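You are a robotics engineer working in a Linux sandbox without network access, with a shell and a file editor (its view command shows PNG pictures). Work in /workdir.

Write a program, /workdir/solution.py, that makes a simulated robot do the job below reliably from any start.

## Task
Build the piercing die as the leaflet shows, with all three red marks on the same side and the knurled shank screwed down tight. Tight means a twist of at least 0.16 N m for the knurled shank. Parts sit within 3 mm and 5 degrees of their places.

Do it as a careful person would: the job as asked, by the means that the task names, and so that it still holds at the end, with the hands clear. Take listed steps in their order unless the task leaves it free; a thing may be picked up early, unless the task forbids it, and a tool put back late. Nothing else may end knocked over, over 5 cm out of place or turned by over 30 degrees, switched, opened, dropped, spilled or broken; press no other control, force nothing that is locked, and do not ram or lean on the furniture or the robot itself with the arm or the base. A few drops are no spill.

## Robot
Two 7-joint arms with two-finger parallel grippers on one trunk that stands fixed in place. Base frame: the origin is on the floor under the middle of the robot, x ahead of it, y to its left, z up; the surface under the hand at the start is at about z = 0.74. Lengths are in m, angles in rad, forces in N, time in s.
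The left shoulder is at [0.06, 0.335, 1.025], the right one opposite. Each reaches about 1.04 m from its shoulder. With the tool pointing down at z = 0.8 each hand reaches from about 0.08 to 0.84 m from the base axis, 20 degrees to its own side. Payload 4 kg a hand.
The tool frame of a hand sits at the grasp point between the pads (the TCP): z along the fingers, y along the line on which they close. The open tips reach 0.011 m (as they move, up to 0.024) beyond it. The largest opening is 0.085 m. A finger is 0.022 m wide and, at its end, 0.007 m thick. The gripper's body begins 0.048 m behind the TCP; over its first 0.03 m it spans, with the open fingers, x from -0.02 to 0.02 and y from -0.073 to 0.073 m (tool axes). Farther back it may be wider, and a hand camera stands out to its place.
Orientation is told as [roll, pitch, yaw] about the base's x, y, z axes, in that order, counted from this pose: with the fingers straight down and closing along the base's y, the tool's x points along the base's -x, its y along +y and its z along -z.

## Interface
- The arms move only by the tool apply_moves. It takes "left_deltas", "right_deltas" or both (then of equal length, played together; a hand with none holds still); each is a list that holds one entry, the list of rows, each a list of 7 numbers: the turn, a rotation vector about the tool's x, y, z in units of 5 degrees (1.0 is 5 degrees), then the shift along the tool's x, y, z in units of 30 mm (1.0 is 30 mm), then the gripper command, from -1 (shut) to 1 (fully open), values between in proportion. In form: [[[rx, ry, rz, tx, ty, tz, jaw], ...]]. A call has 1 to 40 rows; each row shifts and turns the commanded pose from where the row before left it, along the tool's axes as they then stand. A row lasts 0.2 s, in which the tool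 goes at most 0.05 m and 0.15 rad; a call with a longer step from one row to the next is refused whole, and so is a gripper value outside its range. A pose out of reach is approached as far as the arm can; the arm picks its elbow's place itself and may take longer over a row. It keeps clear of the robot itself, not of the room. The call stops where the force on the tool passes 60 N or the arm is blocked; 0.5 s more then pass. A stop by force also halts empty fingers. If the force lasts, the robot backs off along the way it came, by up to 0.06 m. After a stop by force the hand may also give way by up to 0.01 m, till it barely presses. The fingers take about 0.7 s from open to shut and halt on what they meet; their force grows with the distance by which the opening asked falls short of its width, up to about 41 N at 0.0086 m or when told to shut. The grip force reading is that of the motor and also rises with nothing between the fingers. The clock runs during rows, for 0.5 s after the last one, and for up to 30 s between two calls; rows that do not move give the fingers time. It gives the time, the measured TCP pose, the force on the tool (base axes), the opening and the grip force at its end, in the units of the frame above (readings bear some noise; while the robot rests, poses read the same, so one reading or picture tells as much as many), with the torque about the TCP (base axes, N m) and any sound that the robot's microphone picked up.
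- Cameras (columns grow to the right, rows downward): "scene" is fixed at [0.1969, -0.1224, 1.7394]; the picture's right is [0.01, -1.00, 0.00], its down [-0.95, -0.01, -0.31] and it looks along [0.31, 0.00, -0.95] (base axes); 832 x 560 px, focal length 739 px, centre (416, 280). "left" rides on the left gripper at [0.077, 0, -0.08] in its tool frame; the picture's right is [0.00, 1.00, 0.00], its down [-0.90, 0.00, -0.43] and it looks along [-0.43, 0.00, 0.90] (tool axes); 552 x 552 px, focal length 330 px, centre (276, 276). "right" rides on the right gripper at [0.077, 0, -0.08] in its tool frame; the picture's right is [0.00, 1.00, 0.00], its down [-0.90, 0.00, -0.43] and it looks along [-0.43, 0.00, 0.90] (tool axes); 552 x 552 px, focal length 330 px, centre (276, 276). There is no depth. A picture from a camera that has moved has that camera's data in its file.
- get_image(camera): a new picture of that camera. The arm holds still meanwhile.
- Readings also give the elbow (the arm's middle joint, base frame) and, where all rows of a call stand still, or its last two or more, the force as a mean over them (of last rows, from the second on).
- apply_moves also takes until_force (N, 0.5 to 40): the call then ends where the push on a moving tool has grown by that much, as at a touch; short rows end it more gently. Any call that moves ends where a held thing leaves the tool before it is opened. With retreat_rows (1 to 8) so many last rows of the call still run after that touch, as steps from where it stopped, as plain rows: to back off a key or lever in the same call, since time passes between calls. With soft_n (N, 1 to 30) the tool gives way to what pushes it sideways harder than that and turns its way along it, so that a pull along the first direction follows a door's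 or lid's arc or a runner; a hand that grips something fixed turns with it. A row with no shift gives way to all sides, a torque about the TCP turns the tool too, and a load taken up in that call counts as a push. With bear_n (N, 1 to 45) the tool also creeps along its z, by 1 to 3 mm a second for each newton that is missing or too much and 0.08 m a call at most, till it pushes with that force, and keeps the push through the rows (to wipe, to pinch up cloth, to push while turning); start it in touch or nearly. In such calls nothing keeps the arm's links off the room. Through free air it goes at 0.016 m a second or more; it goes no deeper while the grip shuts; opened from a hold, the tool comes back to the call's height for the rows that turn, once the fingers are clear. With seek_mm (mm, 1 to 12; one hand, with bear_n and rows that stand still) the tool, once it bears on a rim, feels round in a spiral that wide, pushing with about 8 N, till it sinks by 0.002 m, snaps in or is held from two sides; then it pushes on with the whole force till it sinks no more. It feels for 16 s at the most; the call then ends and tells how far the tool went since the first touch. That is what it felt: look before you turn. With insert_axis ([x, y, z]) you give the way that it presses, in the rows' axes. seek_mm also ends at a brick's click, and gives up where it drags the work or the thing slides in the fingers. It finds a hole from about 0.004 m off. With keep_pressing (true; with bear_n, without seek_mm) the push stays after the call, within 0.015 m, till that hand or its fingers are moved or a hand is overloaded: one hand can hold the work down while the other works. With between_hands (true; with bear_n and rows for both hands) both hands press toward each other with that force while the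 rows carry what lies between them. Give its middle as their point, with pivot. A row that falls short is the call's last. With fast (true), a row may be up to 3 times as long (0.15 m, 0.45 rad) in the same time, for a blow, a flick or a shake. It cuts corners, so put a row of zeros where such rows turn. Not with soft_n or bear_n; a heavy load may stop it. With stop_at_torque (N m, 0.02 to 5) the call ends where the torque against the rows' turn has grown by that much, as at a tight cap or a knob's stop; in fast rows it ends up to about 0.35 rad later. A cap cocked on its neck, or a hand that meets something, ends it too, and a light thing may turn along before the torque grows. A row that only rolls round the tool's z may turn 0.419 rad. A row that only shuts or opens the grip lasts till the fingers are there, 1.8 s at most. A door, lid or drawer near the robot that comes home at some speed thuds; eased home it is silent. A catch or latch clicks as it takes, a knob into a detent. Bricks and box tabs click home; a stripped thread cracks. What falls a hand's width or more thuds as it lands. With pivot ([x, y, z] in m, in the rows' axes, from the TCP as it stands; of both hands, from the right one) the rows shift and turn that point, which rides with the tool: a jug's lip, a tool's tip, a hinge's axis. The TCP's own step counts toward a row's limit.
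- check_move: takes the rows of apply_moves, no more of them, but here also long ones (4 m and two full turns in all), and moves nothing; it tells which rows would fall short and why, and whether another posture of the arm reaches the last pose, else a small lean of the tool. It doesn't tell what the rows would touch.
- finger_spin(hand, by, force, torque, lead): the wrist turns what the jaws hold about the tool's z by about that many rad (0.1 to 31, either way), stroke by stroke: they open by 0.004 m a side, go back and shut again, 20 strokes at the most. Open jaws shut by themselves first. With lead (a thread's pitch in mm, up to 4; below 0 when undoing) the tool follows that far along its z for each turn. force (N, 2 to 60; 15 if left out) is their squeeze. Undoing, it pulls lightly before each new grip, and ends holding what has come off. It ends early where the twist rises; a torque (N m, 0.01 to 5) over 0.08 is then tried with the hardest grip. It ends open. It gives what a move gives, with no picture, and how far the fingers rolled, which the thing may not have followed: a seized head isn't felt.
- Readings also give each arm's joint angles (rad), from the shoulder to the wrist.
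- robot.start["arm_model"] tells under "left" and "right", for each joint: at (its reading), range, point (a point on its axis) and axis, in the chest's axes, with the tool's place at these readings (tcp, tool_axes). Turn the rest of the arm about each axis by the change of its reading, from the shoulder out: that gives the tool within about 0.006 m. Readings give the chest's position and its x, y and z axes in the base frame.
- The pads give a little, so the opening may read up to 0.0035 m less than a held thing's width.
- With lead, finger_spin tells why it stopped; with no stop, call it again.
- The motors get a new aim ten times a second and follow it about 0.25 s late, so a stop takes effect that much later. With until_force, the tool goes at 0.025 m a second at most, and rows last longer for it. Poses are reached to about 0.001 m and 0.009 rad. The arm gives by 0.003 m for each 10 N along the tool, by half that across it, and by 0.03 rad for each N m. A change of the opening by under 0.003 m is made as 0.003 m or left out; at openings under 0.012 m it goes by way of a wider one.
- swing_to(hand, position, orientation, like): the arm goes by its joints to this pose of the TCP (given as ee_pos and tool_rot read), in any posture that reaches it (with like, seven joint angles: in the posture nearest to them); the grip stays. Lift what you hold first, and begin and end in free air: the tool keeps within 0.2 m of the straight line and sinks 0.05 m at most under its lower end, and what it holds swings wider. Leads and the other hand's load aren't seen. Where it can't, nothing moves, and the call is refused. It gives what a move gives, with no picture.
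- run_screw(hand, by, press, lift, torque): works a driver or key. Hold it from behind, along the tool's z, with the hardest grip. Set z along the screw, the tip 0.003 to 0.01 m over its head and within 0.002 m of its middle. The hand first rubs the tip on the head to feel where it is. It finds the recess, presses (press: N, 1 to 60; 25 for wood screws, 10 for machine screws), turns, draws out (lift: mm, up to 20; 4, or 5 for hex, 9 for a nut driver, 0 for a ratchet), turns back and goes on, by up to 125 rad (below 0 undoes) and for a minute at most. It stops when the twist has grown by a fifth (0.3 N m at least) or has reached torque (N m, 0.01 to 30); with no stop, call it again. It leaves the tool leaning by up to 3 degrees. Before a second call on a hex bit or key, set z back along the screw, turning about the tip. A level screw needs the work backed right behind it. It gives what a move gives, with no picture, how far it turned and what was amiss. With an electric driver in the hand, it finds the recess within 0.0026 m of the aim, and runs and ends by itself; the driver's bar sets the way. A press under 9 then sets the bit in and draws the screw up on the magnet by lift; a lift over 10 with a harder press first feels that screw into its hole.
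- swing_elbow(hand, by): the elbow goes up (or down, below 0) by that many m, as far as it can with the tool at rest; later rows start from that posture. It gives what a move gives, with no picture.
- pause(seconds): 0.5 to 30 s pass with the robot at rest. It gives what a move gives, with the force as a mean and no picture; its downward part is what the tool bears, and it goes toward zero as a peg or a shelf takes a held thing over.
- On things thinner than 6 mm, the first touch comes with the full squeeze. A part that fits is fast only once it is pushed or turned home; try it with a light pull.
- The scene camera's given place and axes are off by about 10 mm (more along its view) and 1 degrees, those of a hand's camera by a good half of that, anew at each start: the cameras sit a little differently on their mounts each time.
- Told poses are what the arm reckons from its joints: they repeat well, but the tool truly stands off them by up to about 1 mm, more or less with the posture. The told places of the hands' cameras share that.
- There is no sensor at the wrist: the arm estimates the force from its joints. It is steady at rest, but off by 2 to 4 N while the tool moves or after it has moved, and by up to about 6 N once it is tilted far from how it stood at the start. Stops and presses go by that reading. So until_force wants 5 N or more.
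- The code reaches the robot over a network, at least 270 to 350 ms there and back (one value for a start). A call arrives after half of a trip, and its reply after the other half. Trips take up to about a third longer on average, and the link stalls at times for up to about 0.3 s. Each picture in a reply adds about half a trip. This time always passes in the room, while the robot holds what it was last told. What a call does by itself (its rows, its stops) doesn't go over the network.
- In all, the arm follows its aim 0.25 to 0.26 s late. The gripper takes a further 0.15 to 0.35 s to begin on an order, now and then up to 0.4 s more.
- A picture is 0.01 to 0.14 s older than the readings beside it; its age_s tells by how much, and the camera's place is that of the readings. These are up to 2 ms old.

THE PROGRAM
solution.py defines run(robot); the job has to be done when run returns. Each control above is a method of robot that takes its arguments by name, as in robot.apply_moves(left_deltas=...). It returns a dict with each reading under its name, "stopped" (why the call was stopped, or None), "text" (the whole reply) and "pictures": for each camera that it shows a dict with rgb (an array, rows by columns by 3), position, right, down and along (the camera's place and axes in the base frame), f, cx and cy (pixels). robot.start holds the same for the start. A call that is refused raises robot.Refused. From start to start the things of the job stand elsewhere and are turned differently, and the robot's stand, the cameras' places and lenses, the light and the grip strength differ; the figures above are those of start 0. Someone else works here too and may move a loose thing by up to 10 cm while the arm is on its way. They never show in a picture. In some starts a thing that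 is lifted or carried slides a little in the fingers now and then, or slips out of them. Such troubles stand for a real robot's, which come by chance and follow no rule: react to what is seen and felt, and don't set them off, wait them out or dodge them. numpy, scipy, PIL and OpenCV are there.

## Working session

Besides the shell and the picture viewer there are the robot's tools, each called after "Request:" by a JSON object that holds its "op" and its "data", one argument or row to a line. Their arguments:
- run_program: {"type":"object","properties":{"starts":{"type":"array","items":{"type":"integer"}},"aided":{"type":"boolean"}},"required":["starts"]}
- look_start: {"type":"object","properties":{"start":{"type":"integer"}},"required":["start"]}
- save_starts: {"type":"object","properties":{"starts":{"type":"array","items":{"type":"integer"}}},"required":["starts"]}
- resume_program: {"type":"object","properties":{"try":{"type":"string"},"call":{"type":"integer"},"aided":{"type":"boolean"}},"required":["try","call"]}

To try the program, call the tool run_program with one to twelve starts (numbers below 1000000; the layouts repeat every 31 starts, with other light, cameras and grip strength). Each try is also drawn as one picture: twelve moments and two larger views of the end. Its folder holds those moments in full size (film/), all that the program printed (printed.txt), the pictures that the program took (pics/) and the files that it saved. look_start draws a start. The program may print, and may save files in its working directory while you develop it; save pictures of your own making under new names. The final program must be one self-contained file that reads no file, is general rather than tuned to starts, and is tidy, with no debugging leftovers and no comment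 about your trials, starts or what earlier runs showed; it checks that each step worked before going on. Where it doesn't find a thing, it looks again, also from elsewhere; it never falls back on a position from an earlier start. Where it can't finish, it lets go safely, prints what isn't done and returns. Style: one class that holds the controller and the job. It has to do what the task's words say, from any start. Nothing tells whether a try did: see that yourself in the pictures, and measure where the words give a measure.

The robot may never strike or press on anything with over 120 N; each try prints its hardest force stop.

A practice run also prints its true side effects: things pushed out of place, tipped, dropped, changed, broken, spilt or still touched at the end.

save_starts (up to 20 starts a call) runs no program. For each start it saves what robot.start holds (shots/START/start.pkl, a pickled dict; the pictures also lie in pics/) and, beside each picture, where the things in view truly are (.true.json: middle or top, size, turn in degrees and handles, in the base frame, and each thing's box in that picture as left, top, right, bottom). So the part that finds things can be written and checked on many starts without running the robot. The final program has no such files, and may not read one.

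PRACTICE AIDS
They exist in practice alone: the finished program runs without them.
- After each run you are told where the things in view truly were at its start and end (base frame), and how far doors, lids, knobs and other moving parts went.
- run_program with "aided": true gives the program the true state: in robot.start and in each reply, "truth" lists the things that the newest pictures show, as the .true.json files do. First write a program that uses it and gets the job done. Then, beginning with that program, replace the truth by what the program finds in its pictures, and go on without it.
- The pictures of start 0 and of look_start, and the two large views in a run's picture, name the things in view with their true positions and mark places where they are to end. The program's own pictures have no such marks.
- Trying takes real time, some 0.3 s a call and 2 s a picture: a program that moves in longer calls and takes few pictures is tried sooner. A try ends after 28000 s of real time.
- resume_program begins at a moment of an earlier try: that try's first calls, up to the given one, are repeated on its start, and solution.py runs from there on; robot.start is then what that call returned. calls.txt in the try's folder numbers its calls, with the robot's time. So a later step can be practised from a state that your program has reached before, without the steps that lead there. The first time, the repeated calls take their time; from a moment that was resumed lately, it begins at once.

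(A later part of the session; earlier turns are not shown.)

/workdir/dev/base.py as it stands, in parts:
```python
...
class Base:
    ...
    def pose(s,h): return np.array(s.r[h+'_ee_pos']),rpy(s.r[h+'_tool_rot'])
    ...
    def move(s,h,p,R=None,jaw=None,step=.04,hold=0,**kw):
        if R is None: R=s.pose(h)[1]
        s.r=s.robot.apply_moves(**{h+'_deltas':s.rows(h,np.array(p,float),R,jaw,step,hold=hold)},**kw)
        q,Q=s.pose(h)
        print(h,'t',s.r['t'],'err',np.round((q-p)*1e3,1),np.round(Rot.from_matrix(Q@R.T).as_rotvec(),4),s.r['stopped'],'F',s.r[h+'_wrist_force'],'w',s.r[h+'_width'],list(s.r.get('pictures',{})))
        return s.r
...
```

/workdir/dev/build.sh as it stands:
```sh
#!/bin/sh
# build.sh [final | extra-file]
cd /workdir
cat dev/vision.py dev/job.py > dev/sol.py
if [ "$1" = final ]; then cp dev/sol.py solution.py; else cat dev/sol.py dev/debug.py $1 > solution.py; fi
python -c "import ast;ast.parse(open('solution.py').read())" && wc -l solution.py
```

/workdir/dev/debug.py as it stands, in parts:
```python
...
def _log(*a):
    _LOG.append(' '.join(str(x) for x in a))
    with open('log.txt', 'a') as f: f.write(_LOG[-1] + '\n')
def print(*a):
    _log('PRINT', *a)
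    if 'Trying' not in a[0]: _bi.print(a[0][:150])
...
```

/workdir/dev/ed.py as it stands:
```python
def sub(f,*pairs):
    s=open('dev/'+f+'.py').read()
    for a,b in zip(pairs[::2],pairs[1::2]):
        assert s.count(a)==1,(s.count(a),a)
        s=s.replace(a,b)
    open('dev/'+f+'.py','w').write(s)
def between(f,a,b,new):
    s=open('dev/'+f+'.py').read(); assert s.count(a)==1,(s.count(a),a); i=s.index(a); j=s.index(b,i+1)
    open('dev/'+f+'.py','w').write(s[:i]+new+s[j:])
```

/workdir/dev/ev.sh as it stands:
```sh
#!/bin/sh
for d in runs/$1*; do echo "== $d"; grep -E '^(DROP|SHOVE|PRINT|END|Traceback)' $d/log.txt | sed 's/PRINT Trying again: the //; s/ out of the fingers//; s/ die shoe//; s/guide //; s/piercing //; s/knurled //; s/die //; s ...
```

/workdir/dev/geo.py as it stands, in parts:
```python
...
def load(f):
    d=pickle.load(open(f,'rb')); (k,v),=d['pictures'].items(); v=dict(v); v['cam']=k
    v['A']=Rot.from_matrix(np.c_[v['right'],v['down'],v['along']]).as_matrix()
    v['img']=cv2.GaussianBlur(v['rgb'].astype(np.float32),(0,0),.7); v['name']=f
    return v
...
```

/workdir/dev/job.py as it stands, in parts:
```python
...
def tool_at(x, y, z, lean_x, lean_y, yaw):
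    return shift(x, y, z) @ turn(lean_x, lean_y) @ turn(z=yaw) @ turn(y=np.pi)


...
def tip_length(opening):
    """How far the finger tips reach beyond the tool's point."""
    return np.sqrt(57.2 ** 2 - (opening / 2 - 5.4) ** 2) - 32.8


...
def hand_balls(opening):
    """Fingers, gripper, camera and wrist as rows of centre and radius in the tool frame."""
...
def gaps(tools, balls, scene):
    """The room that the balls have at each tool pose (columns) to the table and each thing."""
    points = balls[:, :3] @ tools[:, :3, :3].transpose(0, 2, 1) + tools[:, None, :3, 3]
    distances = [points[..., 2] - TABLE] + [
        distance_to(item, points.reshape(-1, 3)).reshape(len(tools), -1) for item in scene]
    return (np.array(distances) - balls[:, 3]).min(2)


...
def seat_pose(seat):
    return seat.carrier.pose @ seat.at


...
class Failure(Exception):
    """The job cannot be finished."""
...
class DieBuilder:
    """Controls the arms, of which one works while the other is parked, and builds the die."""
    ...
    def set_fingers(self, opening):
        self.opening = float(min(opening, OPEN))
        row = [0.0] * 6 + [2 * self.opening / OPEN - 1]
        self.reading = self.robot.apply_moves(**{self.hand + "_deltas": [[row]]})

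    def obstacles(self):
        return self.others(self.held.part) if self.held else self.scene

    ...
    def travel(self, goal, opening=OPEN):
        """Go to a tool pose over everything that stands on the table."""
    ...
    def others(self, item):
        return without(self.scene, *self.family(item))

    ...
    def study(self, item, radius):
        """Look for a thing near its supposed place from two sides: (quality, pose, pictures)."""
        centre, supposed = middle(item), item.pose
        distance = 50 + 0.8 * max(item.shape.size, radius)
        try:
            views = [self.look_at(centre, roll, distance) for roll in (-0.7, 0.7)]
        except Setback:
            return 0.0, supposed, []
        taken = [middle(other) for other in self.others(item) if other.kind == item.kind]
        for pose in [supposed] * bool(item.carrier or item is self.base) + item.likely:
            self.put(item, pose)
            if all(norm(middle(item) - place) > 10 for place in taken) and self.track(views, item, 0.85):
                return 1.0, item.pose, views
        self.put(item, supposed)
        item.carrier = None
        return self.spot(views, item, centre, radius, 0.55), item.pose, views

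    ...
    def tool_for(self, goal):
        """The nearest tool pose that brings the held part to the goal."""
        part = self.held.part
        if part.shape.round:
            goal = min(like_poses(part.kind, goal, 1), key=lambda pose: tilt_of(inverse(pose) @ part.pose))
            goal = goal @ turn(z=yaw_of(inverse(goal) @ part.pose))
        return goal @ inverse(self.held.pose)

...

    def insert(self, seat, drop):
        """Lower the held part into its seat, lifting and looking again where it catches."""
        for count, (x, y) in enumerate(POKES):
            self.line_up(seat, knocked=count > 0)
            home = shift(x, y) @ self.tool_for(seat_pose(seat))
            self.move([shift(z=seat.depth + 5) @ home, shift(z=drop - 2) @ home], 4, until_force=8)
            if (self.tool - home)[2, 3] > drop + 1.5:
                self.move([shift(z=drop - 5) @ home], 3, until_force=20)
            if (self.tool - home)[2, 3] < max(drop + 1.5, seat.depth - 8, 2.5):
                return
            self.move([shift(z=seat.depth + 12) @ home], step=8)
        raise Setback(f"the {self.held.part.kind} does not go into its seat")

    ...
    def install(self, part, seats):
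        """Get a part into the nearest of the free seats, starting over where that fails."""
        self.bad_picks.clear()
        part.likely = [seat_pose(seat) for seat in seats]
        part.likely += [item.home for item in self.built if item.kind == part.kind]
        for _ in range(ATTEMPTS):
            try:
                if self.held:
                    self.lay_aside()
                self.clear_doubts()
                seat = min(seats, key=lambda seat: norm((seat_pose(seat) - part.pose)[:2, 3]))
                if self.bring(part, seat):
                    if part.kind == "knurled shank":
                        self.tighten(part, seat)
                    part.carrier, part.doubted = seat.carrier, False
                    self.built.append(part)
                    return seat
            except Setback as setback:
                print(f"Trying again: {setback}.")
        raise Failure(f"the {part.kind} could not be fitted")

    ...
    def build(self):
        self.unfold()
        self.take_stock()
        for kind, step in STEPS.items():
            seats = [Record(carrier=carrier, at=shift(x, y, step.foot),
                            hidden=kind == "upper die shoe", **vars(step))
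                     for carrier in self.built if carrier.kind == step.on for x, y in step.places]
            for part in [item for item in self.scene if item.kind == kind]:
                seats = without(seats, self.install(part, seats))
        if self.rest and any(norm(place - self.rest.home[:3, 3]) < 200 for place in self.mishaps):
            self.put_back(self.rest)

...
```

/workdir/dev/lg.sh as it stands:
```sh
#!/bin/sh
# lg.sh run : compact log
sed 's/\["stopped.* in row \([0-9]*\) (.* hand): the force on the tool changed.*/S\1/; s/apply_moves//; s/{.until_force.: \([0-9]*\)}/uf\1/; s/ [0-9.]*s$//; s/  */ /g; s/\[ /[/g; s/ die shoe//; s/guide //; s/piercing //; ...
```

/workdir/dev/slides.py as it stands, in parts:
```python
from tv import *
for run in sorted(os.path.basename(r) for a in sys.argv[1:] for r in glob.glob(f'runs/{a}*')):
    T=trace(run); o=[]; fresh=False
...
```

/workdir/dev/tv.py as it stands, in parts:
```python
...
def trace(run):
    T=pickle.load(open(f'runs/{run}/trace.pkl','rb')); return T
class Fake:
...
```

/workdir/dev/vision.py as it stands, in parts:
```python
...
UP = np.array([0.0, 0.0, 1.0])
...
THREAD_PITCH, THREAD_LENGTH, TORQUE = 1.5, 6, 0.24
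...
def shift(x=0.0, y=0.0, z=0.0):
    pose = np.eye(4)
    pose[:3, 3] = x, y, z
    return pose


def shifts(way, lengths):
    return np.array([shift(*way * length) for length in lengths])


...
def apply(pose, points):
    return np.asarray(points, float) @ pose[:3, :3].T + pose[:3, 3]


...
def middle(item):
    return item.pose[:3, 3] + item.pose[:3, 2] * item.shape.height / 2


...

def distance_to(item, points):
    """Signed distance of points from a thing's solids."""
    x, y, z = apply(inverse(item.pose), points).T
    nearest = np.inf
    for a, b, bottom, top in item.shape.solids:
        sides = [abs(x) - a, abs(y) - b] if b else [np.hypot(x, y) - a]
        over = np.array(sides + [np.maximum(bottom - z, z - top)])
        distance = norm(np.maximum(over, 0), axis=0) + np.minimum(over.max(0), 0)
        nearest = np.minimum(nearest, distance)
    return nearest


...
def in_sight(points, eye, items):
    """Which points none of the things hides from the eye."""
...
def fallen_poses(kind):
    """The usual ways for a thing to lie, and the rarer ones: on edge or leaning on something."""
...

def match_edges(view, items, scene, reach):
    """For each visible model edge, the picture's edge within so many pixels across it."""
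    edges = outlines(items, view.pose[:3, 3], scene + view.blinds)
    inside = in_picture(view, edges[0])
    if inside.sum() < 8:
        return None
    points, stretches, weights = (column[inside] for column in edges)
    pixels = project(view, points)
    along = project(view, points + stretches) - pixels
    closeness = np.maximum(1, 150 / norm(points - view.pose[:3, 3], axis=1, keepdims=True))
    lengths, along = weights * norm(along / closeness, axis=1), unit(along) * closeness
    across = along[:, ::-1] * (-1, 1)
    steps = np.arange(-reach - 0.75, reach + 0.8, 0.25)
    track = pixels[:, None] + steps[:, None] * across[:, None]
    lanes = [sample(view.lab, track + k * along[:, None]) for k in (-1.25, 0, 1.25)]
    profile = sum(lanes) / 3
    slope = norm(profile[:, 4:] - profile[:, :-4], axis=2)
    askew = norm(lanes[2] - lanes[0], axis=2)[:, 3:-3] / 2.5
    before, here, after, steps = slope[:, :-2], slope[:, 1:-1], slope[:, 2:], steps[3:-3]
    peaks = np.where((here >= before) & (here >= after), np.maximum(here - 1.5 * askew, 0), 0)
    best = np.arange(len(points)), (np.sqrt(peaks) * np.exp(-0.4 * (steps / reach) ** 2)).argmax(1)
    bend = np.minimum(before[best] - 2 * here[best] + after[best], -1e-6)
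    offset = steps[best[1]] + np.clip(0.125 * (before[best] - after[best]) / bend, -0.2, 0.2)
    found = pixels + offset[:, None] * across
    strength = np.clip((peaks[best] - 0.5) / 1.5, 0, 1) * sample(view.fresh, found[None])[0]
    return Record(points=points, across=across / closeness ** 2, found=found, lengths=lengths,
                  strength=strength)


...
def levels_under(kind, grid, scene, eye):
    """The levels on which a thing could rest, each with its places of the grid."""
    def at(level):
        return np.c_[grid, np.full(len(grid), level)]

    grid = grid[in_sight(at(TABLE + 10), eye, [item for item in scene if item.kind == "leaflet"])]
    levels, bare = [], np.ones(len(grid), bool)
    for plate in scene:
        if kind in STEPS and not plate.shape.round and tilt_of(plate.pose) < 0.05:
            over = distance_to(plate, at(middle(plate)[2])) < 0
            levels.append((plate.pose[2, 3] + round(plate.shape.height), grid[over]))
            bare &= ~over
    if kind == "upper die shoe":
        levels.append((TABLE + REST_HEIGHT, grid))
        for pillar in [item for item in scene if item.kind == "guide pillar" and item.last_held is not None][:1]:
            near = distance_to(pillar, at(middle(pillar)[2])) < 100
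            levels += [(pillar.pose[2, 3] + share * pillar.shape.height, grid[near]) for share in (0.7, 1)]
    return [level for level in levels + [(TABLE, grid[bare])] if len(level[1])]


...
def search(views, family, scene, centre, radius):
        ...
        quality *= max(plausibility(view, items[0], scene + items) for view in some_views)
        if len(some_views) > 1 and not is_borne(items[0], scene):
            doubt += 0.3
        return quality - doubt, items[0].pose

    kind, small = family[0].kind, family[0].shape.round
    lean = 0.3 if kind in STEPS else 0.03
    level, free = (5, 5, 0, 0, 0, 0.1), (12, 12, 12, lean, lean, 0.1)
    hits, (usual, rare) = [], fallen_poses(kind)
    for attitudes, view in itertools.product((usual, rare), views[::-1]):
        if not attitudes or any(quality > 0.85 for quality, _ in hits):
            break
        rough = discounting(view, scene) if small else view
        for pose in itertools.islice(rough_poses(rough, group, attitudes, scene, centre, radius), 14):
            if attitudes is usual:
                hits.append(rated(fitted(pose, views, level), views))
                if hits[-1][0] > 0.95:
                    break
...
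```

View /workdir/runs/018_start33/pics/000_scene.png

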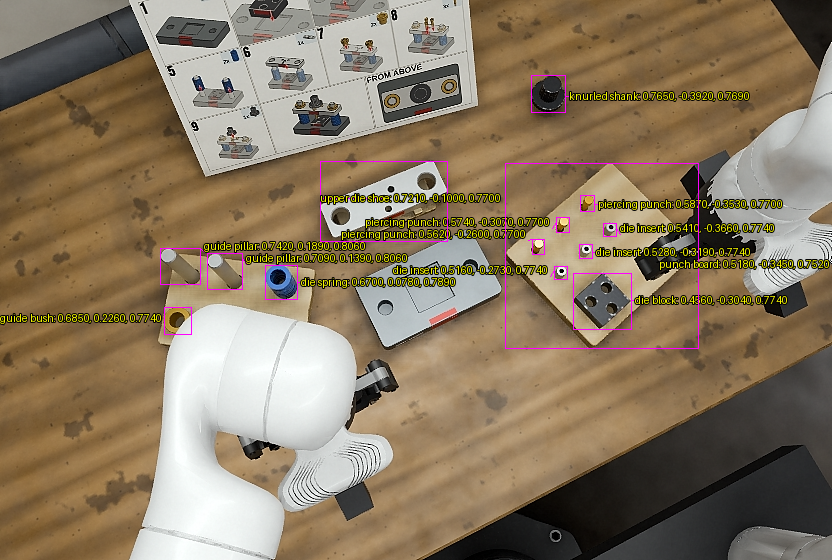

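View /workdir/runs/017_start33/film.png

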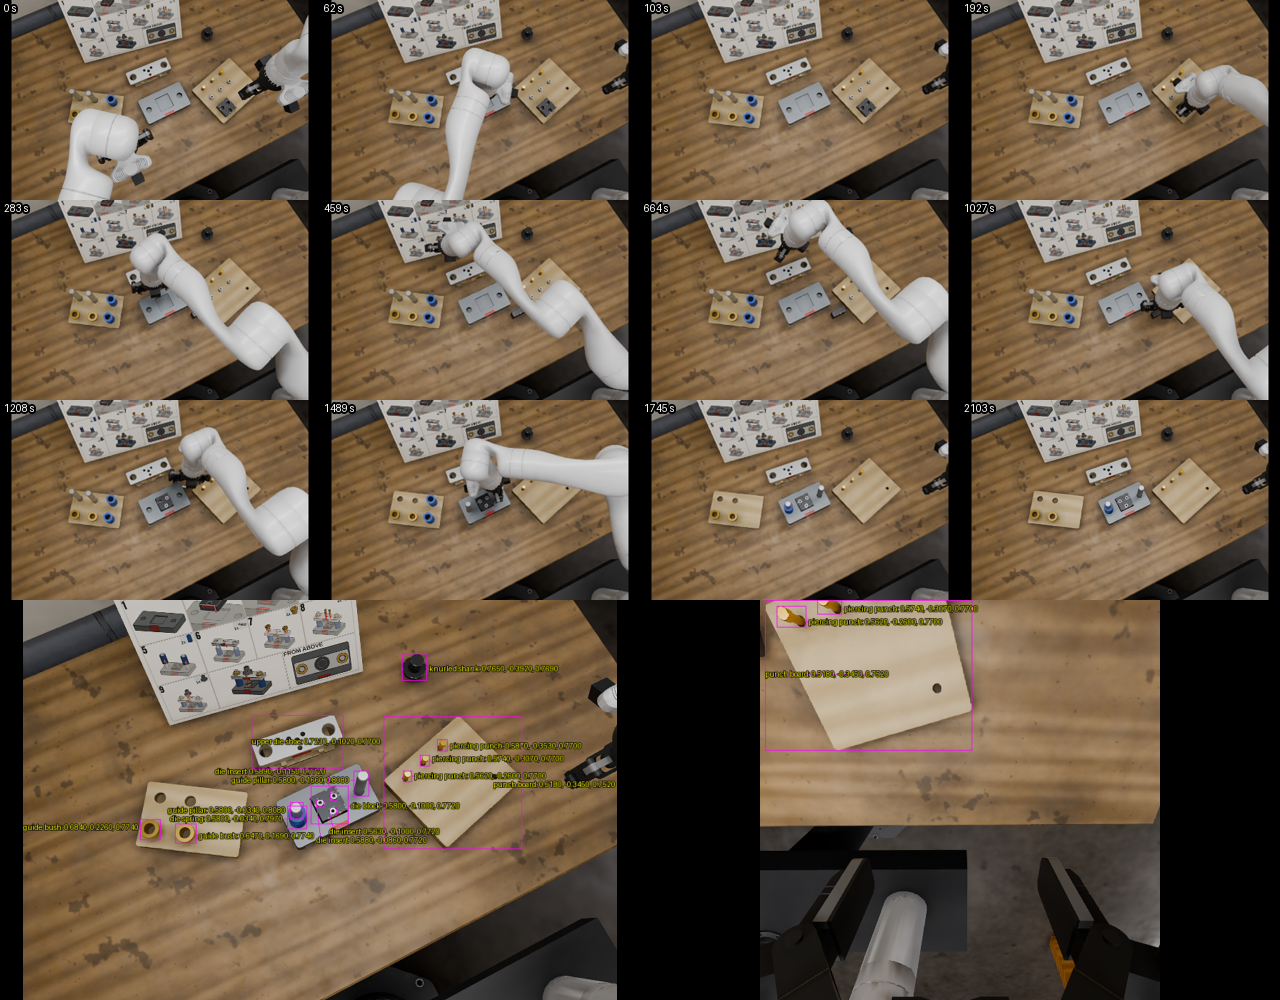

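```bash
cd /workdir && cat > dev/e.py <<'E'
from ed import *
sub('vision',
'''def match_edges(view, items, scene, reach):''','''def discounting_print(view, scene):
    """The view in which the leaflet's drawings count little."""
    rows, columns = np.indices(view.fresh.shape).reshape(2, -1)
    far = apply(view.pose, 3000 * np.c_[columns, rows, np.ones(len(rows))] @ inverse(view.lens).T)
    beside = in_sight(far, view.pose[:3, 3], of_kind("leaflet", scene))
    return Record(**{**vars(view), "fresh": np.float32(0.5 + 0.5 * beside).reshape(view.fresh.shape)})


def match_edges(view, items, scene, reach):''',
'''def distance_to(item, points):''','''def of_kind(kind, items):
    return [item for item in items if item.kind == kind]


def distance_to(item, points):''',
'''eye, [item for item in scene if item.kind == "leaflet"])]''','''eye, of_kind("leaflet", scene))]''',
'''[item for item in scene if item.kind == "guide pillar" and item.last_held is not None][:1]''','''[item for item in of_kind("guide pillar", scene) if item.last_held is not None][:1]''',
'''    hits, (usual, rare) = [], fallen_poses(kind)
''','''    views = [discounting_print(view, scene) for view in views]
    hits, (usual, rare) = [], fallen_poses(kind)
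''')
sub('job',
'''[middle(other) for other in self.others(item) if other.kind == item.kind]''','''[middle(other) for other in of_kind(item.kind, self.others(item))]''',
'''[item.home for item in self.built if item.kind == part.kind]''','''[item.home for item in of_kind(part.kind, self.built)]''',
'''for carrier in self.built if carrier.kind == step.on for''','''for carrier in of_kind(step.on, self.built) for''',
'''in [item for item in self.scene if item.kind == kind]:''','''in of_kind(kind, self.scene):''',
'''    def insert(self, seat, drop):
        """Lower the held part into its seat, lifting and looking again where it catches."""
''','''    def insert(self, seat, planned_drop):
        """Lower the held part into its seat, lifting and looking again where it catches."""
        drops = np.minimum(planned_drop + np.arange(5), max(planned_drop, seat.depth - 3))
''',
'''            home = shift(x, y) @ self.tool_for(seat_pose(seat))
''','''            home = shift(x, y) @ self.tool_for(seat_pose(seat))
            room = gaps(shifts(UP, drops) @ home, hand_balls(self.width), self.obstacles())
            drop = drops[np.argmax(room.min(0) > 0)]
''')
E
python dev/e.py
cat > dev/x5.py <<'E'
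def _main(j):
    r = j.robot
    def shank(x): return [t for t in x['truth'] if t['name'] == 'knurled shank'][0]
    s = shank(r.get_image(camera='scene')); c = np.multiply(s['centre'], 1e3)
    j.scene = []; j.hand = 'left' if c[1] > 0 else 'right'
    g = tool_at(c[0], c[1], c[2] + 29 - 22 + tip_length(28), 0, 0, np.pi)
    j.travel(shift(z=100) @ g, 45); j.move([g], step=8); j.set_fingers(0)
    for d in [0] + [.35] * 9 + [-.5] * 16:
        j.reading = x = r.apply_moves(**{j.hand + '_deltas': [[[0, 0, d / 5, 0, 0, 0, -1], [0.] * 6 + [-1]]]})
        _log(d, x[j.hand + '_tool_rot'][2], x[j.hand + '_ft_torque'][2], shank(x)['yaw'])
        if d > 0 and abs(x[j.hand + '_ft_torque'][2]) > .35: break
E
sh dev/build.sh dev/x5.py; tail -4 runs/016_start48/calls.txt | cut -c1-150; grep finger_spin runs/016_start48/log.txt | cut -c1-500
```

```text
1824 solution.py
259 762.0 s apply_moves
260 762.3 s get_image
261 763.8 s apply_moves
262 770.2 s apply_moves
   #249 t684 finger_spin {'hand': 'left', 'by': 31, 'force': 15, 'torque': 0.24, 'lead': 1.5} left [0.6638, 0.0096, 0.9014] F [1.0, 1.2, 1.0] w 0.0421 ['fingers rolled: 15.882', 'strokes: 6']
   #256 t750 finger_spin {'hand': 'left', 'by': 31, 'force': 15, 'torque': 0.24, 'lead': 1.5} left [0.6639, 0.0094, 0.8979] F [2.8, -0.8, 1.2] w 0.0421 ['fingers rolled: 8.936', 'strokes: 5', 'stopped: the twist at the wrist rose to the torque asked for']
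```

Request:
{"op": "resume_program", "data": {
  "try": "016_start48",
  "call": 262,
  "aided": true
}}

```text
start 48: the program ran to its end; ended at 819 s after 31 calls; force stops 0; side effects: die shank is still touched; picture: runs/019_start48/film.png
truly, at the start (base frame, m): guide pillar middle [0.674, 0.328, 0.806], turned -69.0 degrees; die spring middle [0.721, 0.204, 0.789], turned -69.0 degrees; guide bush middle [0.61, 0.303, 0.774], turned -69.0 degrees; guide pillar middle [0.695, 0.272, 0.806], turned -69.0 degrees; die spring middle [0.657, 0.18, 0.789], turned -69.0 degrees; guide bush middle [0.634, 0.24, 0.774], turned -69.0 degrees; die block middle [0.664, -0.168, 0.774], turned -89.0 degrees; die insert middle [0.73, -0.152, 0.774], turned -89.0 degrees; piercing punch middle [0.778, -0.151, 0.77], turned -89.0 degrees; die insert middle [0.731, -0.2, 0.774], turned -89.0 degrees; piercing punch middle [0.779, -0.199, 0.77], turned -89.0 degrees; die insert middle [0.732, -0.248, 0.774], turned -89.0 degrees; piercing punch middle [0.78, -0.247, 0.77], turned -89.0 degrees; upper die shoe middle [0.797, 0.014, 0.77], turned -88.0 degrees; knurled shank middle [0.563, -0.282, 0.769], turned -142.0 degrees; pillar board middle [0.667, 0.25, 0.75], turned -69.0 degrees
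truly, at the end (base frame, m): guide pillar middle [0.663, -0.056, 0.808], turned -106.0 degrees; die spring middle [0.664, 0.077, 0.797], turned -91.0 degrees; guide bush middle [0.663, -0.056, 0.842], turned -90.0 degrees; guide pillar middle [0.663, 0.076, 0.808], turned -77.0 degrees; die spring middle [0.662, -0.056, 0.797], turned -91.0 degrees; guide bush middle [0.663, 0.076, 0.842], turned -88.0 degrees; die block middle [0.663, 0.01, 0.772], turned -91.0 degrees; die insert middle [0.671, -0.005, 0.772], turned -76.0 degrees; piercing punch middle [0.672, -0.005, 0.83], turned -69.0 degrees; upper die shoe middle [0.663, 0.01, 0.836], turned -89.0 degrees; lower die shoe middle [0.663, 0.01, 0.754], turned -91.0 degrees; shoe rest middle [0.797, 0.014, 0.75], turned -88.0 degrees; punch board middle [0.715, -0.222, 0.752], turned -89.0 degrees; pillar board middle [0.667, 0.25, 0.75], turned -69.0 degrees; leaflet middle [1.054, -0.043, 0.873], turned -103.0 degrees
```

```bash
cd /workdir && cat runs/019_start48/log.txt | cut -c1-120 | paste -sd'|'
```

```text
   pic 1 scene trace 1|0 3.14 0.01 -112.0|0.35 3.14 0.02 -112.0|0.35 3.138 0.2 -112.0|0.35 3.131 0.23 -113.0|0.35 3.129 0.27 -113.0|0.35 3.119 0.22 -113.0|0.35 3.108 0.27 -114.0|0.35 3.108 0.26 -114.0|0.35 3.098 0.29 -115.0|0.35 3.098 0.29 -115.0|-0.5 3.098 0.29 -115.0|-0.5 3.1 0.08 -115.0|-0.5 3.105 -0.15 -114.0|-0.5 3.119 -0.17 -113.0|-0.5 3.121 -0.17 -113.0|-0.5 3.129 -0.15 -113.0|-0.5 3.141 -0.14 -112.0|-0.5 -3.133 -0.18 -112.0|-0.5 -3.124 -0.18 -111.0|-0.5 -3.115 -0.17 -111.0|-0.5 -3.114 -0.14 -111.0|-0.5 -3.105 -0.21 -110.0|-0.5 -3.096 -0.23 -110.0|-0.5 -3.082 -0.25 -109.0|-0.5 -3.074 -0.26 -108.0|-0.5 -3.065 -0.25 -108.0|END t 818.9 cpu 1
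```

```bash
cd /workdir && cat > dev/x5.py <<'E'
def _main(j):
    r = j.robot
    def get(x, n='knurled shank'): return [t for t in x['truth'] if t['name'] == n][0]
    s = get(r.get_image(camera='scene')); c = np.multiply(s['centre'], 1e3)
    j.scene = []; j.hand = 'left' if c[1] > 0 else 'right'
    g = tool_at(c[0] + .9, c[1] - .5, c[2] + 29 - 22 + tip_length(28), 0, 0, np.pi)
    j.travel(shift(z=100) @ g, 45); j.move([g], step=8); j.set_fingers(0)
    for d in [0] + [-1] * 6 + [-3] * 6 + [-8] * 8 + [8] * 8 + [3] * 6 + [1.5] * 16:
        j.reading = x = r.apply_moves(**{j.hand + '_deltas': [[[0, 0, d / 5, 0, 0, 0, -1], [0.] * 6 + [-1]]]})
        _log(x[j.hand + '_ft_torque'][2], *[int(get(x, n)['yaw']) for n in ('knurled shank', 'upper die shoe', 'lower die shoe')])
        if d > 0 and abs(x[j.hand + '_ft_torque'][2]) > .5: break
E
sh dev/build.sh dev/x5.py
```

```text
1824 solution.py
```

Request:
{"op": "resume_program", "data": {
  "try": "016_start48",
  "call": 262,
  "aided": true
}}

```text
start 48: the program ran to its end; ended at 847 s after 55 calls; force stops 0; side effects: die shank is still touched; picture: runs/020_start48/film.png
truly, at the start (base frame, m): guide pillar middle [0.674, 0.328, 0.806], turned -69.0 degrees; die spring middle [0.721, 0.204, 0.789], turned -69.0 degrees; guide bush middle [0.61, 0.303, 0.774], turned -69.0 degrees; guide pillar middle [0.695, 0.272, 0.806], turned -69.0 degrees; die spring middle [0.657, 0.18, 0.789], turned -69.0 degrees; guide bush middle [0.634, 0.24, 0.774], turned -69.0 degrees; die block middle [0.664, -0.168, 0.774], turned -89.0 degrees; die insert middle [0.73, -0.152, 0.774], turned -89.0 degrees; piercing punch middle [0.778, -0.151, 0.77], turned -89.0 degrees; die insert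 middle [0.731, -0.2, 0.774], turned -89.0 degrees; piercing punch middle [0.779, -0.199, 0.77], turned -89.0 degrees; die insert middle [0.732, -0.248, 0.774], turned -89.0 degrees; piercing punch middle [0.78, -0.247, 0.77], turned -89.0 degrees; upper die shoe middle [0.797, 0.014, 0.77], turned -88.0 degrees; knurled shank middle [0.563, -0.282, 0.769], turned -142.0 degrees; pillar board middle [0.667, 0.25, 0.75], turned -69.0 degrees
truly, at the end (base frame, m): guide pillar middle [0.661, -0.056, 0.808], turned -106.0 degrees; die spring middle [0.665, 0.077, 0.797], turned -91.0 degrees; guide bush middle [0.66, -0.056, 0.842], turned -93.0 degrees; guide pillar middle [0.665, 0.076, 0.808], turned -77.0 degrees; die spring middle [0.662, -0.056, 0.797], turned -91.0 degrees; guide bush middle [0.666, 0.076, 0.842], turned -93.0 degrees; die block middle [0.663, 0.01, 0.772], turned -91.0 degrees; upper die shoe middle [0.663, 0.01, 0.836], turned -93.0 degrees; knurled shank middle [0.663, 0.01, 0.867], turned -116.0 degrees; lower die shoe middle [0.663, 0.01, 0.754], turned -91.0 degrees; shoe rest middle [0.797, 0.014, 0.75], turned -88.0 degrees; punch board middle [0.715, -0.222, 0.752], turned -89.0 degrees; pillar board middle [0.667, 0.25, 0.75], turned -69.0 degrees; leaflet middle [1.054, -0.043, 0.873], turned -103.0 degrees
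```

```bash
cd /workdir && cat runs/020_start48/log.txt | cut -c1-120 | paste -sd'|'
```

```text
   pic 1 scene trace 1|-0.03 -112 -90 -91|-0.28 -112 -90 -91|-0.3 -111 -89 -91|-0.28 -110 -89 -91|-0.26 -109 -89 -91|-0.3 -108 -89 -91|-0.32 -107 -89 -91|-0.19 -104 -89 -91|-0.25 -101 -89 -91|-0.26 -98 -89 -91|-0.22 -94 -89 -91|-0.15 -91 -89 -91|-0.11 -88 -89 -91|-0.07 -80 -89 -91|0.0 -72 -89 -91|-0.02 -64 -89 -91|-0.07 -56 -89 -91|-0.03 -48 -89 -91|-0.1 -40 -89 -91|-0.06 -32 -89 -91|-0.08 -24 -89 -91|-0.04 -32 -89 -91|-0.08 -40 -89 -91|-0.02 -48 -89 -91|-0.18 -56 -89 -91|-0.09 -64 -89 -91|-0.08 -72 -89 -91|-0.23 -80 -89 -91|0.08 -88 -90 -91|0.16 -91 -90 -91|0.24 -94 -90 -91|0.22 -97 -90 -91|0.21 -100 -90 -91|0.13 -103 -91 -91|0.15 -106 -91 -91|0.1 -107 -92 -91|0.09 -109 -92 -91|0.1 -110 -92 -91|0.02 -111 -92 -91|0.03 -113 -92 -91|0.08 -115 -92 -91|0.16 -115 -93 -91|0.18 -115 -93 -91|0.16 -115 -93 -91|0.15 -115 -93 -91|0.1 -115 -93 -91|0.07 -115 -93 -91|0.16 -115 -93 -91|0.25 -115 -93 -91|0.4 -116 -93 -91|0.45 -116 -93 -91|END t 847.2 cpu 1
```

```bash
cd /workdir && cat > dev/t21.py <<'E'
from tv import *
for run in sorted(os.path.basename(r) for a in sys.argv[1:] for r in glob.glob(f'runs/{a}*')):
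    if not os.path.exists(f'runs/{run}/trace.pkl'): continue
    try: T=trace(run)
    except Exception: continue
    S=[i for i,t in enumerate(T) if t[0]=='finger_spin']
    if not S: continue
    def yaw(i,d):
        while 0<=i<len(T):
            tr={t['name']:t for t in (T[i][2].get('truth') or [])} if isinstance(T[i][2],dict) else {}
            if 'knurled shank' in tr and 'upper die shoe' in tr: return tr['knurled shank']['yaw']-tr['upper die shoe']['yaw']
            i+=d
        return np.nan
    h=T[S[-1]][1]['hand']
    print(run.replace('start',''),h[0],'beyond 4 turns %.0f'%((yaw(S[0]-1,-1)-yaw(S[-1],1)+180)%360-180),[(round(T[i][2]['fingers rolled'],1),T[i][2]['strokes']) for i in S],'sum %.2f'%sum(T[i][2]['fingers rolled'] for i in S))
E
python dev/t21.py 009 01; python - <<'E'
import pickle,sys
sys.path.insert(0,'dev')
T=pickle.load(open('runs/016_start48/trace.pkl','rb'))
print([t for t in T if t[0]=='finger_spin'][-1][2]['text'][:1500])
E
```

```text
009_0 r beyond 4 turns 9 [(15.5, 6), (9.6, 6)] sum 25.12
009_1 l beyond 4 turns 1 [(16.2, 6), (8.9, 5), (0.0, 2), (0.0, 2)] sum 25.24
009_23 l beyond 4 turns 8 [(16.4, 6), (8.6, 5), (0.0, 2)] sum 25.01
009_25 r beyond 4 turns -1 [(15.0, 6), (9.9, 6)] sum 24.87
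009_6 l beyond 4 turns 0 [(15.9, 6), (8.9, 5)] sum 24.82
013_11 r beyond 4 turns 45 [(15.2, 6), (10.1, 6)] sum 25.25
013_12 r beyond 4 turns -1 [(15.2, 6), (9.9, 6)] sum 25.05
013_14 r beyond 4 turns -2 [(15.4, 6), (9.6, 6)] sum 24.92
013_18 r beyond 4 turns 13 [(15.2, 6), (10.0, 6)] sum 25.22
013_24 r beyond 4 turns 0 [(15.4, 6), (9.3, 6)] sum 24.66
013_27 r beyond 4 turns 16 [(15.4, 6), (10.2, 6)] sum 25.55
014_15 r beyond 4 turns 37 [(14.8, 6), (10.9, 6)] sum 25.71
014_20 r beyond 4 turns 0 [(14.3, 6), (10.3, 6)] sum 24.63
014_21 r beyond 4 turns 1 [(15.0, 6), (10.0, 6)] sum 25.05
015_13 r beyond 4 turns 0 [(14.5, 6), (10.3, 6)] sum 24.80
015_16 l beyond 4 turns 27 [(16.4, 6), (9.0, 5)] sum 25.41
015_19 l beyond 4 turns -2 [(16.6, 6), (8.3, 5)] sum 24.87
015_21 r beyond 4 turns 33 [(15.2, 6), (10.6, 6)] sum 25.78
015_22 r beyond 4 turns -1 [(15.4, 6), (9.8, 6)] sum 25.12
015_26 r beyond 4 turns 41 [(15.2, 6), (10.5, 6)] sum 25.67
016_34 l beyond 4 turns 11 [(16.1, 6), (9.2, 5)] sum 25.29
016_37 l beyond 4 turns -1 [(15.9, 6), (8.9, 5)] sum 24.82
016_39 l beyond 4 turns 0 [(16.2, 6), (8.4, 5)] sum 24.63
016_48 l beyond 4 turns -1 [(15.9, 6), (8.9, 5)] sum 24.82
016_54 l beyond 4 turns 8 [(16.4, 6), (8.7, 5)] sum 25.08
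016_56 r beyond 4 turns 0 [(15.0, 6), (9.9, 6)] sum 24.87
016_57 r beyond 4 turns 37 [(15.2, 6), (10.5, 6)] sum 25.67
016_61 r beyond 4 turns 0 [(15.2, 6), (10.0, 6)] sum 25.22
017_35 r beyond 4 turns 1 [(15.4, 6), (9.8, 6)] sum 25.12
017_36 r beyond 4 turns 8 [(15.5, 6), (9.6, 6)] sum 25.12
017_38 r beyond 4 turns -2 [(15.0, 6), (9.6, 6)] sum 24.59
017_40 r beyond 4 turns -1 [(15.4, 6), (9.3, 6)] sum 24.66
017_41 l beyond 4 turns 38 [(16.1, 6), (9.5, 5)] sum 25.60
t: 749.8
left_ee_pos: [0.6639, 0.0094, 0.8979]
left_tool_rot: [0.01, -0.001, 1.258]
left_wrist_force: [2.8, -0.8, 1.2]
left_mean force: [2.88, -0.85, 1.1]
left_ft_torque: [0.09, 0.5, -0.19]
left_width: 0.0421
left_finger_force: 0.1
left_joint angles: [0.436, 1.101, -0.223, 0.515, 0.197, 1.546, 1.337]
left_elbow: [0.402, 0.1769, 1.217]
right_ee_pos: [0.3988, -0.4501, 1.0292]
right_tool_rot: [0.0, 0.004, -3.14]
right_wrist_force: [0.0, 0.3, 0.2]
right_mean force: [-0.16, 0.49, 0.02]
right_ft_torque: [-0.2, 0.08, -0.26]
right_width: 0.0853
right_finger_force: 0.0
right_joint angles: [-0.119, 0.143, 0.264, 1.765, -0.042, 1.236, 0.396]
right_elbow: [0.1199, -0.3431, 1.441]
chest position: [0.0002, -0.0, 1.0249]
chest axes: [[1.0, 0.0, 0.0], [0.0, 1.0, 0.0], [0.0, 0.0, 1.0]]
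fingers rolled: 8.936
strokes: 5
stopped: the twist at the wrist rose to the torque asked for
```

```bash
cd /workdir
cat > dev/x6.py <<'E'
_DROPS = {'die block': 4}
_install = DieBuilder.install
def _inst(s, part, seats):
    if part.kind != 'die block': raise Failure('enough')
    return _install(s, part, seats)
DieBuilder.install = _inst
E
sh dev/build.sh dev/x6.py
```

```text
1819 solution.py
```

Request:
{"op": "run_program", "data": {
  "starts": [33,42,43,44],
  "aided": true
}}

```text
start 33: the program ran to its end; ended at 280 s after 98 calls; force stops 0; side effects: none; picture: runs/021_start33/film.png
truly, at the start (base frame, m): guide pillar middle [0.742, 0.189, 0.806], turned -123.0 degrees; die spring middle [0.67, 0.078, 0.789], turned -123.0 degrees; guide bush middle [0.685, 0.226, 0.774], turned -123.0 degrees; guide pillar middle [0.709, 0.139, 0.806], turned -123.0 degrees; die spring middle [0.613, 0.115, 0.789], turned -123.0 degrees; guide bush middle [0.648, 0.169, 0.774], turned -123.0 degrees; die block middle [0.456, -0.304, 0.774], turned -75.0 degrees; die insert middle [0.516, -0.273, 0.774], turned -75.0 degrees; piercing punch middle [0.562, -0.26, 0.77], turned -75.0 degrees; die insert middle [0.528, -0.319, 0.774], turned -75.0 degrees; piercing punch middle [0.574, -0.307, 0.77], turned -75.0 degrees; die insert middle [0.541, -0.366, 0.774], turned -75.0 degrees; piercing punch middle [0.587, -0.353, 0.77], turned -75.0 degrees; upper die shoe middle [0.721, -0.1, 0.77], turned -93.0 degrees; knurled shank middle [0.765, -0.392, 0.769], turned -11.0 degrees; punch board middle [0.518, -0.345, 0.752], turned -75.0 degrees
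truly, at the end (base frame, m): guide pillar middle [0.742, 0.189, 0.806], turned -123.0 degrees; die spring middle [0.67, 0.078, 0.789], turned -123.0 degrees; guide bush middle [0.685, 0.226, 0.774], turned -123.0 degrees; guide pillar middle [0.709, 0.139, 0.806], turned -123.0 degrees; die spring middle [0.613, 0.115, 0.789], turned -123.0 degrees; guide bush middle [0.648, 0.169, 0.774], turned -123.0 degrees; die block middle [0.58, -0.1, 0.772], turned -90.0 degrees; die insert middle [0.516, -0.273, 0.774], turned -75.0 degrees; piercing punch middle [0.562, -0.26, 0.77], turned -75.0 degrees; die insert middle [0.528, -0.319, 0.774], turned -75.0 degrees; piercing punch middle [0.574, -0.307, 0.77], turned -75.0 degrees; die insert middle [0.541, -0.366, 0.774], turned -75.0 degrees; piercing punch middle [0.587, -0.353, 0.77], turned -75.0 degrees; upper die shoe middle [0.721, -0.1, 0.77], turned -93.0 degrees; knurled shank middle [0.765, -0.392, 0.769], turned -11.0 degrees; punch board middle [0.518, -0.345, 0.752], turned -75.0 degrees
Giving up: enough. Not fitted: upper die shoe, knurled shank, guide pillar, guide pillar, die spring, die spring, guide bush, guide bush, die insert,

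start 42: the program ran to its end; ended at 270 s after 85 calls; force stops 0; side effects: none; picture: runs/021_start42/film.png
truly, at the start (base frame, m): guide pillar middle [0.712, 0.27, 0.806], turned -75.0 degrees; die spring middle [0.745, 0.142, 0.789], turned -75.0 degrees; guide bush middle [0.646, 0.253, 0.774], turned -75.0 degrees; guide pillar middle [0.727, 0.212, 0.806], turned -75.0 degrees; die spring middle [0.68, 0.125, 0.789], turned -75.0 degrees; guide bush middle [0.663, 0.187, 0.774], turned -75.0 degrees; die block middle [0.497, -0.263, 0.774], turned -104.0 degrees; die insert middle [0.565, -0.265, 0.774], turned -104.0 degrees; piercing punch middle [0.612, -0.277, 0.77], turned -104.0 degrees; die insert middle [0.553, -0.311, 0.774], turned -104.0 degrees; piercing punch middle [0.6, -0.323, 0.77], turned -104.0 degrees; die insert middle [0.541, -0.358, 0.774], turned -104.0 degrees; piercing punch middle [0.588, -0.37, 0.77], turned -104.0 degrees; upper die shoe middle [0.71, -0.056, 0.77], turned -90.0 degrees; knurled shank middle [0.764, -0.327, 0.769], turned -170.0 degrees; punch board middle [0.532, -0.329, 0.752], turned -104.0 degrees
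truly, at the end (base frame, m): guide pillar middle [0.712, 0.27, 0.806], turned -75.0 degrees; die spring middle [0.745, 0.142, 0.789], turned -75.0 degrees; guide bush middle [0.646, 0.253, 0.774], turned -75.0 degrees; guide pillar middle [0.727, 0.212, 0.806], turned -75.0 degrees; die spring middle [0.68, 0.125, 0.789], turned -75.0 degrees; guide bush middle [0.663, 0.187, 0.774], turned -75.0 degrees; die block middle [0.58, -0.05, 0.772], turned -90.0 degrees; die insert middle [0.565, -0.265, 0.774], turned -104.0 degrees; piercing punch middle [0.612, -0.277, 0.77], turned -104.0 degrees; die insert middle [0.553, -0.312, 0.774], turned -104.0 degrees; piercing punch middle [0.6, -0.323, 0.77], turned -104.0 degrees; die insert middle [0.541, -0.358, 0.774], turned -104.0 degrees; piercing punch middle [0.588, -0.37, 0.77], turned -104.0 degrees; upper die shoe middle [0.71, -0.056, 0.77], turned -90.0 degrees; knurled shank middle [0.764, -0.327, 0.769], turned -170.0 degrees; punch board middle [0.532, -0.329, 0.752], turned -104.0 degrees
Giving up: enough. Not fitted: upper die shoe, knurled shank, guide pillar, guide pillar, die spring, die spring, guide bush, guide bush, die insert,

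start 43: the program ran to its end; ended at 242 s after 74 calls; force stops 0; side effects: none; picture: runs/021_start43/film.png
truly, at the start (base frame, m): guide pillar middle [0.493, 0.344, 0.806], turned -57.0 degrees; die spring middle [0.564, 0.233, 0.789], turned -57.0 degrees; guide bush middle [0.436, 0.307, 0.774], turned -57.0 degrees; guide pillar middle [0.525, 0.293, 0.806], turned -57.0 degrees; die spring middle [0.507, 0.196, 0.789], turned -57.0 degrees; guide bush middle [0.473, 0.25, 0.774], turned -57.0 degrees; die block middle [0.571, -0.191, 0.774], turned -86.0 degrees; die insert middle [0.635, -0.172, 0.774], turned -86.0 degrees; piercing punch middle [0.683, -0.169, 0.77], turned -86.0 degrees; die insert middle [0.639, -0.22, 0.774], turned -86.0 degrees; piercing punch middle [0.686, -0.216, 0.77], turned -86.0 degrees; die insert middle [0.642, -0.268, 0.774], turned -86.0 degrees; piercing punch middle [0.69, -0.264, 0.77], turned -86.0 degrees; upper die shoe middle [0.721, 0.02, 0.77], turned -81.0 degrees; knurled shank middle [0.443, -0.209, 0.769], turned -99.0 degrees; pillar board middle [0.502, 0.266, 0.75], turned -57.0 degrees
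truly, at the end (base frame, m): guide pillar middle [0.493, 0.344, 0.806], turned -57.0 degrees; die spring middle [0.564, 0.233, 0.789], turned -57.0 degrees; guide bush middle [0.436, 0.307, 0.774], turned -57.0 degrees; guide pillar middle [0.525, 0.293, 0.806], turned -57.0 degrees; die spring middle [0.507, 0.196, 0.789], turned -57.0 degrees; guide bush middle [0.473, 0.25, 0.774], turned -57.0 degrees; die block middle [0.58, 0.0, 0.772], turned -90.0 degrees; die insert middle [0.635, -0.172, 0.774], turned -86.0 degrees; piercing punch middle [0.683, -0.169, 0.77], turned -86.0 degrees; die insert middle [0.639, -0.22, 0.774], turned -86.0 degrees; piercing punch middle [0.686, -0.216, 0.77], turned -86.0 degrees; die insert middle [0.642, -0.268, 0.774], turned -86.0 degrees; piercing punch middle [0.69, -0.264, 0.77], turned -86.0 degrees; upper die shoe middle [0.721, 0.02, 0.77], turned -81.0 degrees; knurled shank middle [0.443, -0.209, 0.769], turned -99.0 degrees; pillar board middle [0.502, 0.266, 0.75], turned -57.0 degrees
Giving up: enough. Not fitted: upper die shoe, knurled shank, guide pillar, guide pillar, die spring, die spring, guide bush, guide bush, die insert,

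start 44: the program ran to its end; ended at 260 s after 72 calls; force stops 0; side effects: none; picture: runs/021_start44/film.png
truly, at the start (base frame, m): guide pillar middle [0.741, 0.239, 0.806], turned -102.0 degrees; die spring middle [0.714, 0.11, 0.789], turned -102.0 degrees; guide bush middle [0.674, 0.253, 0.774], turned -102.0 degrees; guide pillar middle [0.728, 0.18, 0.806], turned -102.0 degrees; die spring middle [0.647, 0.123, 0.789], turned -102.0 degrees; guide bush middle [0.66, 0.186, 0.774], turned -102.0 degrees; die block middle [0.541, -0.257, 0.774], turned -84.0 degrees; die insert middle [0.605, -0.235, 0.774], turned -84.0 degrees; piercing punch middle [0.652, -0.23, 0.77], turned -84.0 degrees; die insert middle [0.61, -0.283, 0.774], turned -84.0 degrees; piercing punch middle [0.658, -0.277, 0.77], turned -84.0 degrees; die insert middle [0.615, -0.33, 0.774], turned -84.0 degrees; piercing punch middle [0.663, -0.325, 0.77], turned -84.0 degrees; upper die shoe middle [0.765, -0.068, 0.77], turned -100.0 degrees; knurled shank middle [0.79, -0.28, 0.769], turned 175.0 degrees; punch board middle [0.596, -0.306, 0.752], turned -84.0 degrees
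truly, at the end (base frame, m): guide pillar middle [0.741, 0.239, 0.806], turned -102.0 degrees; die spring middle [0.714, 0.11, 0.789], turned -102.0 degrees; guide bush middle [0.674, 0.253, 0.774], turned -102.0 degrees; guide pillar middle [0.728, 0.18, 0.806], turned -102.0 degrees; die spring middle [0.647, 0.123, 0.789], turned -102.0 degrees; guide bush middle [0.66, 0.186, 0.774], turned -102.0 degrees; die block middle [0.63, -0.05, 0.772], turned -90.0 degrees; die insert middle [0.605, -0.235, 0.774], turned -84.0 degrees; piercing punch middle [0.652, -0.23, 0.77], turned -84.0 degrees; die insert middle [0.61, -0.283, 0.774], turned -84.0 degrees; piercing punch middle [0.658, -0.277, 0.77], turned -84.0 degrees; die insert middle [0.615, -0.33, 0.774], turned -84.0 degrees; piercing punch middle [0.663, -0.325, 0.77], turned -84.0 degrees; upper die shoe middle [0.765, -0.068, 0.77], turned -100.0 degrees; knurled shank middle [0.79, -0.28, 0.769], turned 175.0 degrees; punch board middle [0.596, -0.306, 0.752], turned -84.0 degrees
Giving up: enough. Not fitted: upper die shoe, knurled shank, guide pillar, guide pillar, die spring, die spring, guide bush, guide bush, die insert,
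```

```bash
cd /workdir && sh dev/ev.sh 021; for r in 33 42 43 44; do echo == $r; W=150 sh dev/lg.sh 021_start$r | grep -E 'spot block|plan.*block|standing' | head -14; done
```

```text
== runs/021_start33
DROP block 2 12|DROP block 3 12|DROP block 10 11|PRINT Giving up: enough. Not fitted: upper, shank, pillar, guide pilla|END t 279.6 cpu 66|

== runs/021_start42
DROP block 5 11|DROP block 7 8|PRINT Giving up: enough. Not fitted: upper, shank, pillar, guide pilla|END t 269.9 cpu 72|

== runs/021_start43
DROP block 4 9|PRINT Giving up: enough. Not fitted: upper, shank, pillar, guide pilla|END t 242.3 cpu 85|

== runs/021_start44
DROP block 10 11|PRINT Giving up: enough. Not fitted: upper, shank, pillar, guide pilla|END t 259.5 cpu 78|

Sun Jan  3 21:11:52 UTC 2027
== 33
43   plan == block t178 right cost 0.26 grip 0.00 w54/74 | lean 0 roll 0.2 str 404 bend 0.5 | lean 0 roll -0.4 str 575 bend 0.9 q []
56   plan == block t206 right cost 0.26 grip 0.00 w54/74 | lean 0 roll 0.3 str 403 bend 0.5 | lean 0 roll -0.4 str 575 bend 0.9 q []
67   spot block 0.9948916817599577 [468.7 -281.7 773.9] t0.0 y17.6 ERR [-0.3 -0.7 -0.1] t0 y17.0 q [0.99]
71   plan == block t230 right cost 0.26 grip 0.00 w54/74 | lean 0 roll 0.2 str 419 bend 0.6 | lean 0 roll -0.4 str 575 bend 0.9 q []
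83   spot block 0.9557635734910276 [561. -114.8 777.9] t0.0 y8.8 ERR [-0. -0.8 -0.1] t0 y9.0 q [0.96]
84   plan == block t254 right cost 0.26 grip 0.00 w54/74 | lean 0 roll -0.3 str 553 bend 0.9 | lean 0 roll -0.4 str 575 bend 0.9 q []
94   standing_proud block 0.5 off [0.3 -0.4 0.5] [0. -0. 0.1] ERR [0.1 -0.9 0.4] t0 y0.0 q [0.96]
== 42
43   plan == block t182 right cost 0.27 grip 0.00 w54/74 | lean 0 roll -0.4 str 450 bend 0.6 | lean 0 roll -0.5 str 598 bend 1.0 q []
53   spot block 0.9152217653628874 [514.2 -184.5 762. ] t29.5 y1.4 ERR [0.2 -0.5 -0. ] t29 y1.0 q [0.92]
54   plan == block t210 right cost 1.46 grip 0.00 w54/74 | lean 24 roll 1.0 str 532 bend 1.0 | lean 5 roll 1.1 str 585 bend 0.9 q []
65   spot block 0.8756644973938232 [579.9 -72.2 777.5] t11.6 y-0.4 ERR [-0.1 -0.2 0.5] t11 y-1.0 q [0.88]
67   plan == block t238 right cost 0.80 grip 0.00 w54/74 | lean 7 roll 1.0 str 601 bend 1.0 | lean 5 roll 1.1 str 585 bend 0.9 q []
77   standing_proud block 0.2 off [0.2 0.2 0.2] [0. -0. 0.1] ERR [-0. -0. 0.1] t0 y0.0 q [0.92]
== 43
43   plan == block t171 right cost 0.27 grip 0.00 w54/74 | lean 0 roll -0.2 str 536 bend 0.8 | lean 0 roll -0.6 str 622 bend 1.0 q []
53   spot block 0.7882015490300847 [575.8 -121.5 764.3] t30.4 y3.2 ERR [0.8 0.5 1.3] t34 y4.0 q [0.79]
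54   plan == block t199 right cost 1.50 grip 0.00 w54/74 | lean 25 roll 1.0 str 613 bend 1.2 | lean 5 roll 1.0 str 607 bend 0.9 q []
67   standing_proud block 0.3 off [0.1 0.3 0.3] [0. -0. 0.] ERR [0.4 -0.5 0.2] t0 y0.0 q [0.93]
== 44
43   plan == block t194 right cost 0.26 grip 0.00 w54/74 | lean 0 roll -0.0 str 492 bend 0.7 | lean 0 roll -0.5 str 643 bend 1.1 q []
54   spot block 0.8988706363598022 [621.7 -70.7 777.9] t0.0 y4.2 ERR [-0.3 0.3 -0.1] t0 y4.0 q [0.9]
56   plan == block t227 right cost 0.27 grip 0.00 w54/74 | lean 0 roll -0.4 str 626 bend 1.1 | lean 0 roll -0.5 str 643 bend 1.1 q []
66   standing_proud block -0.0 off [0.2 0.2 -0. ] [-0. -0. 0.2] ERR [-0.6 0.3 -0.1] t0 y0.0 q [0.92]
```

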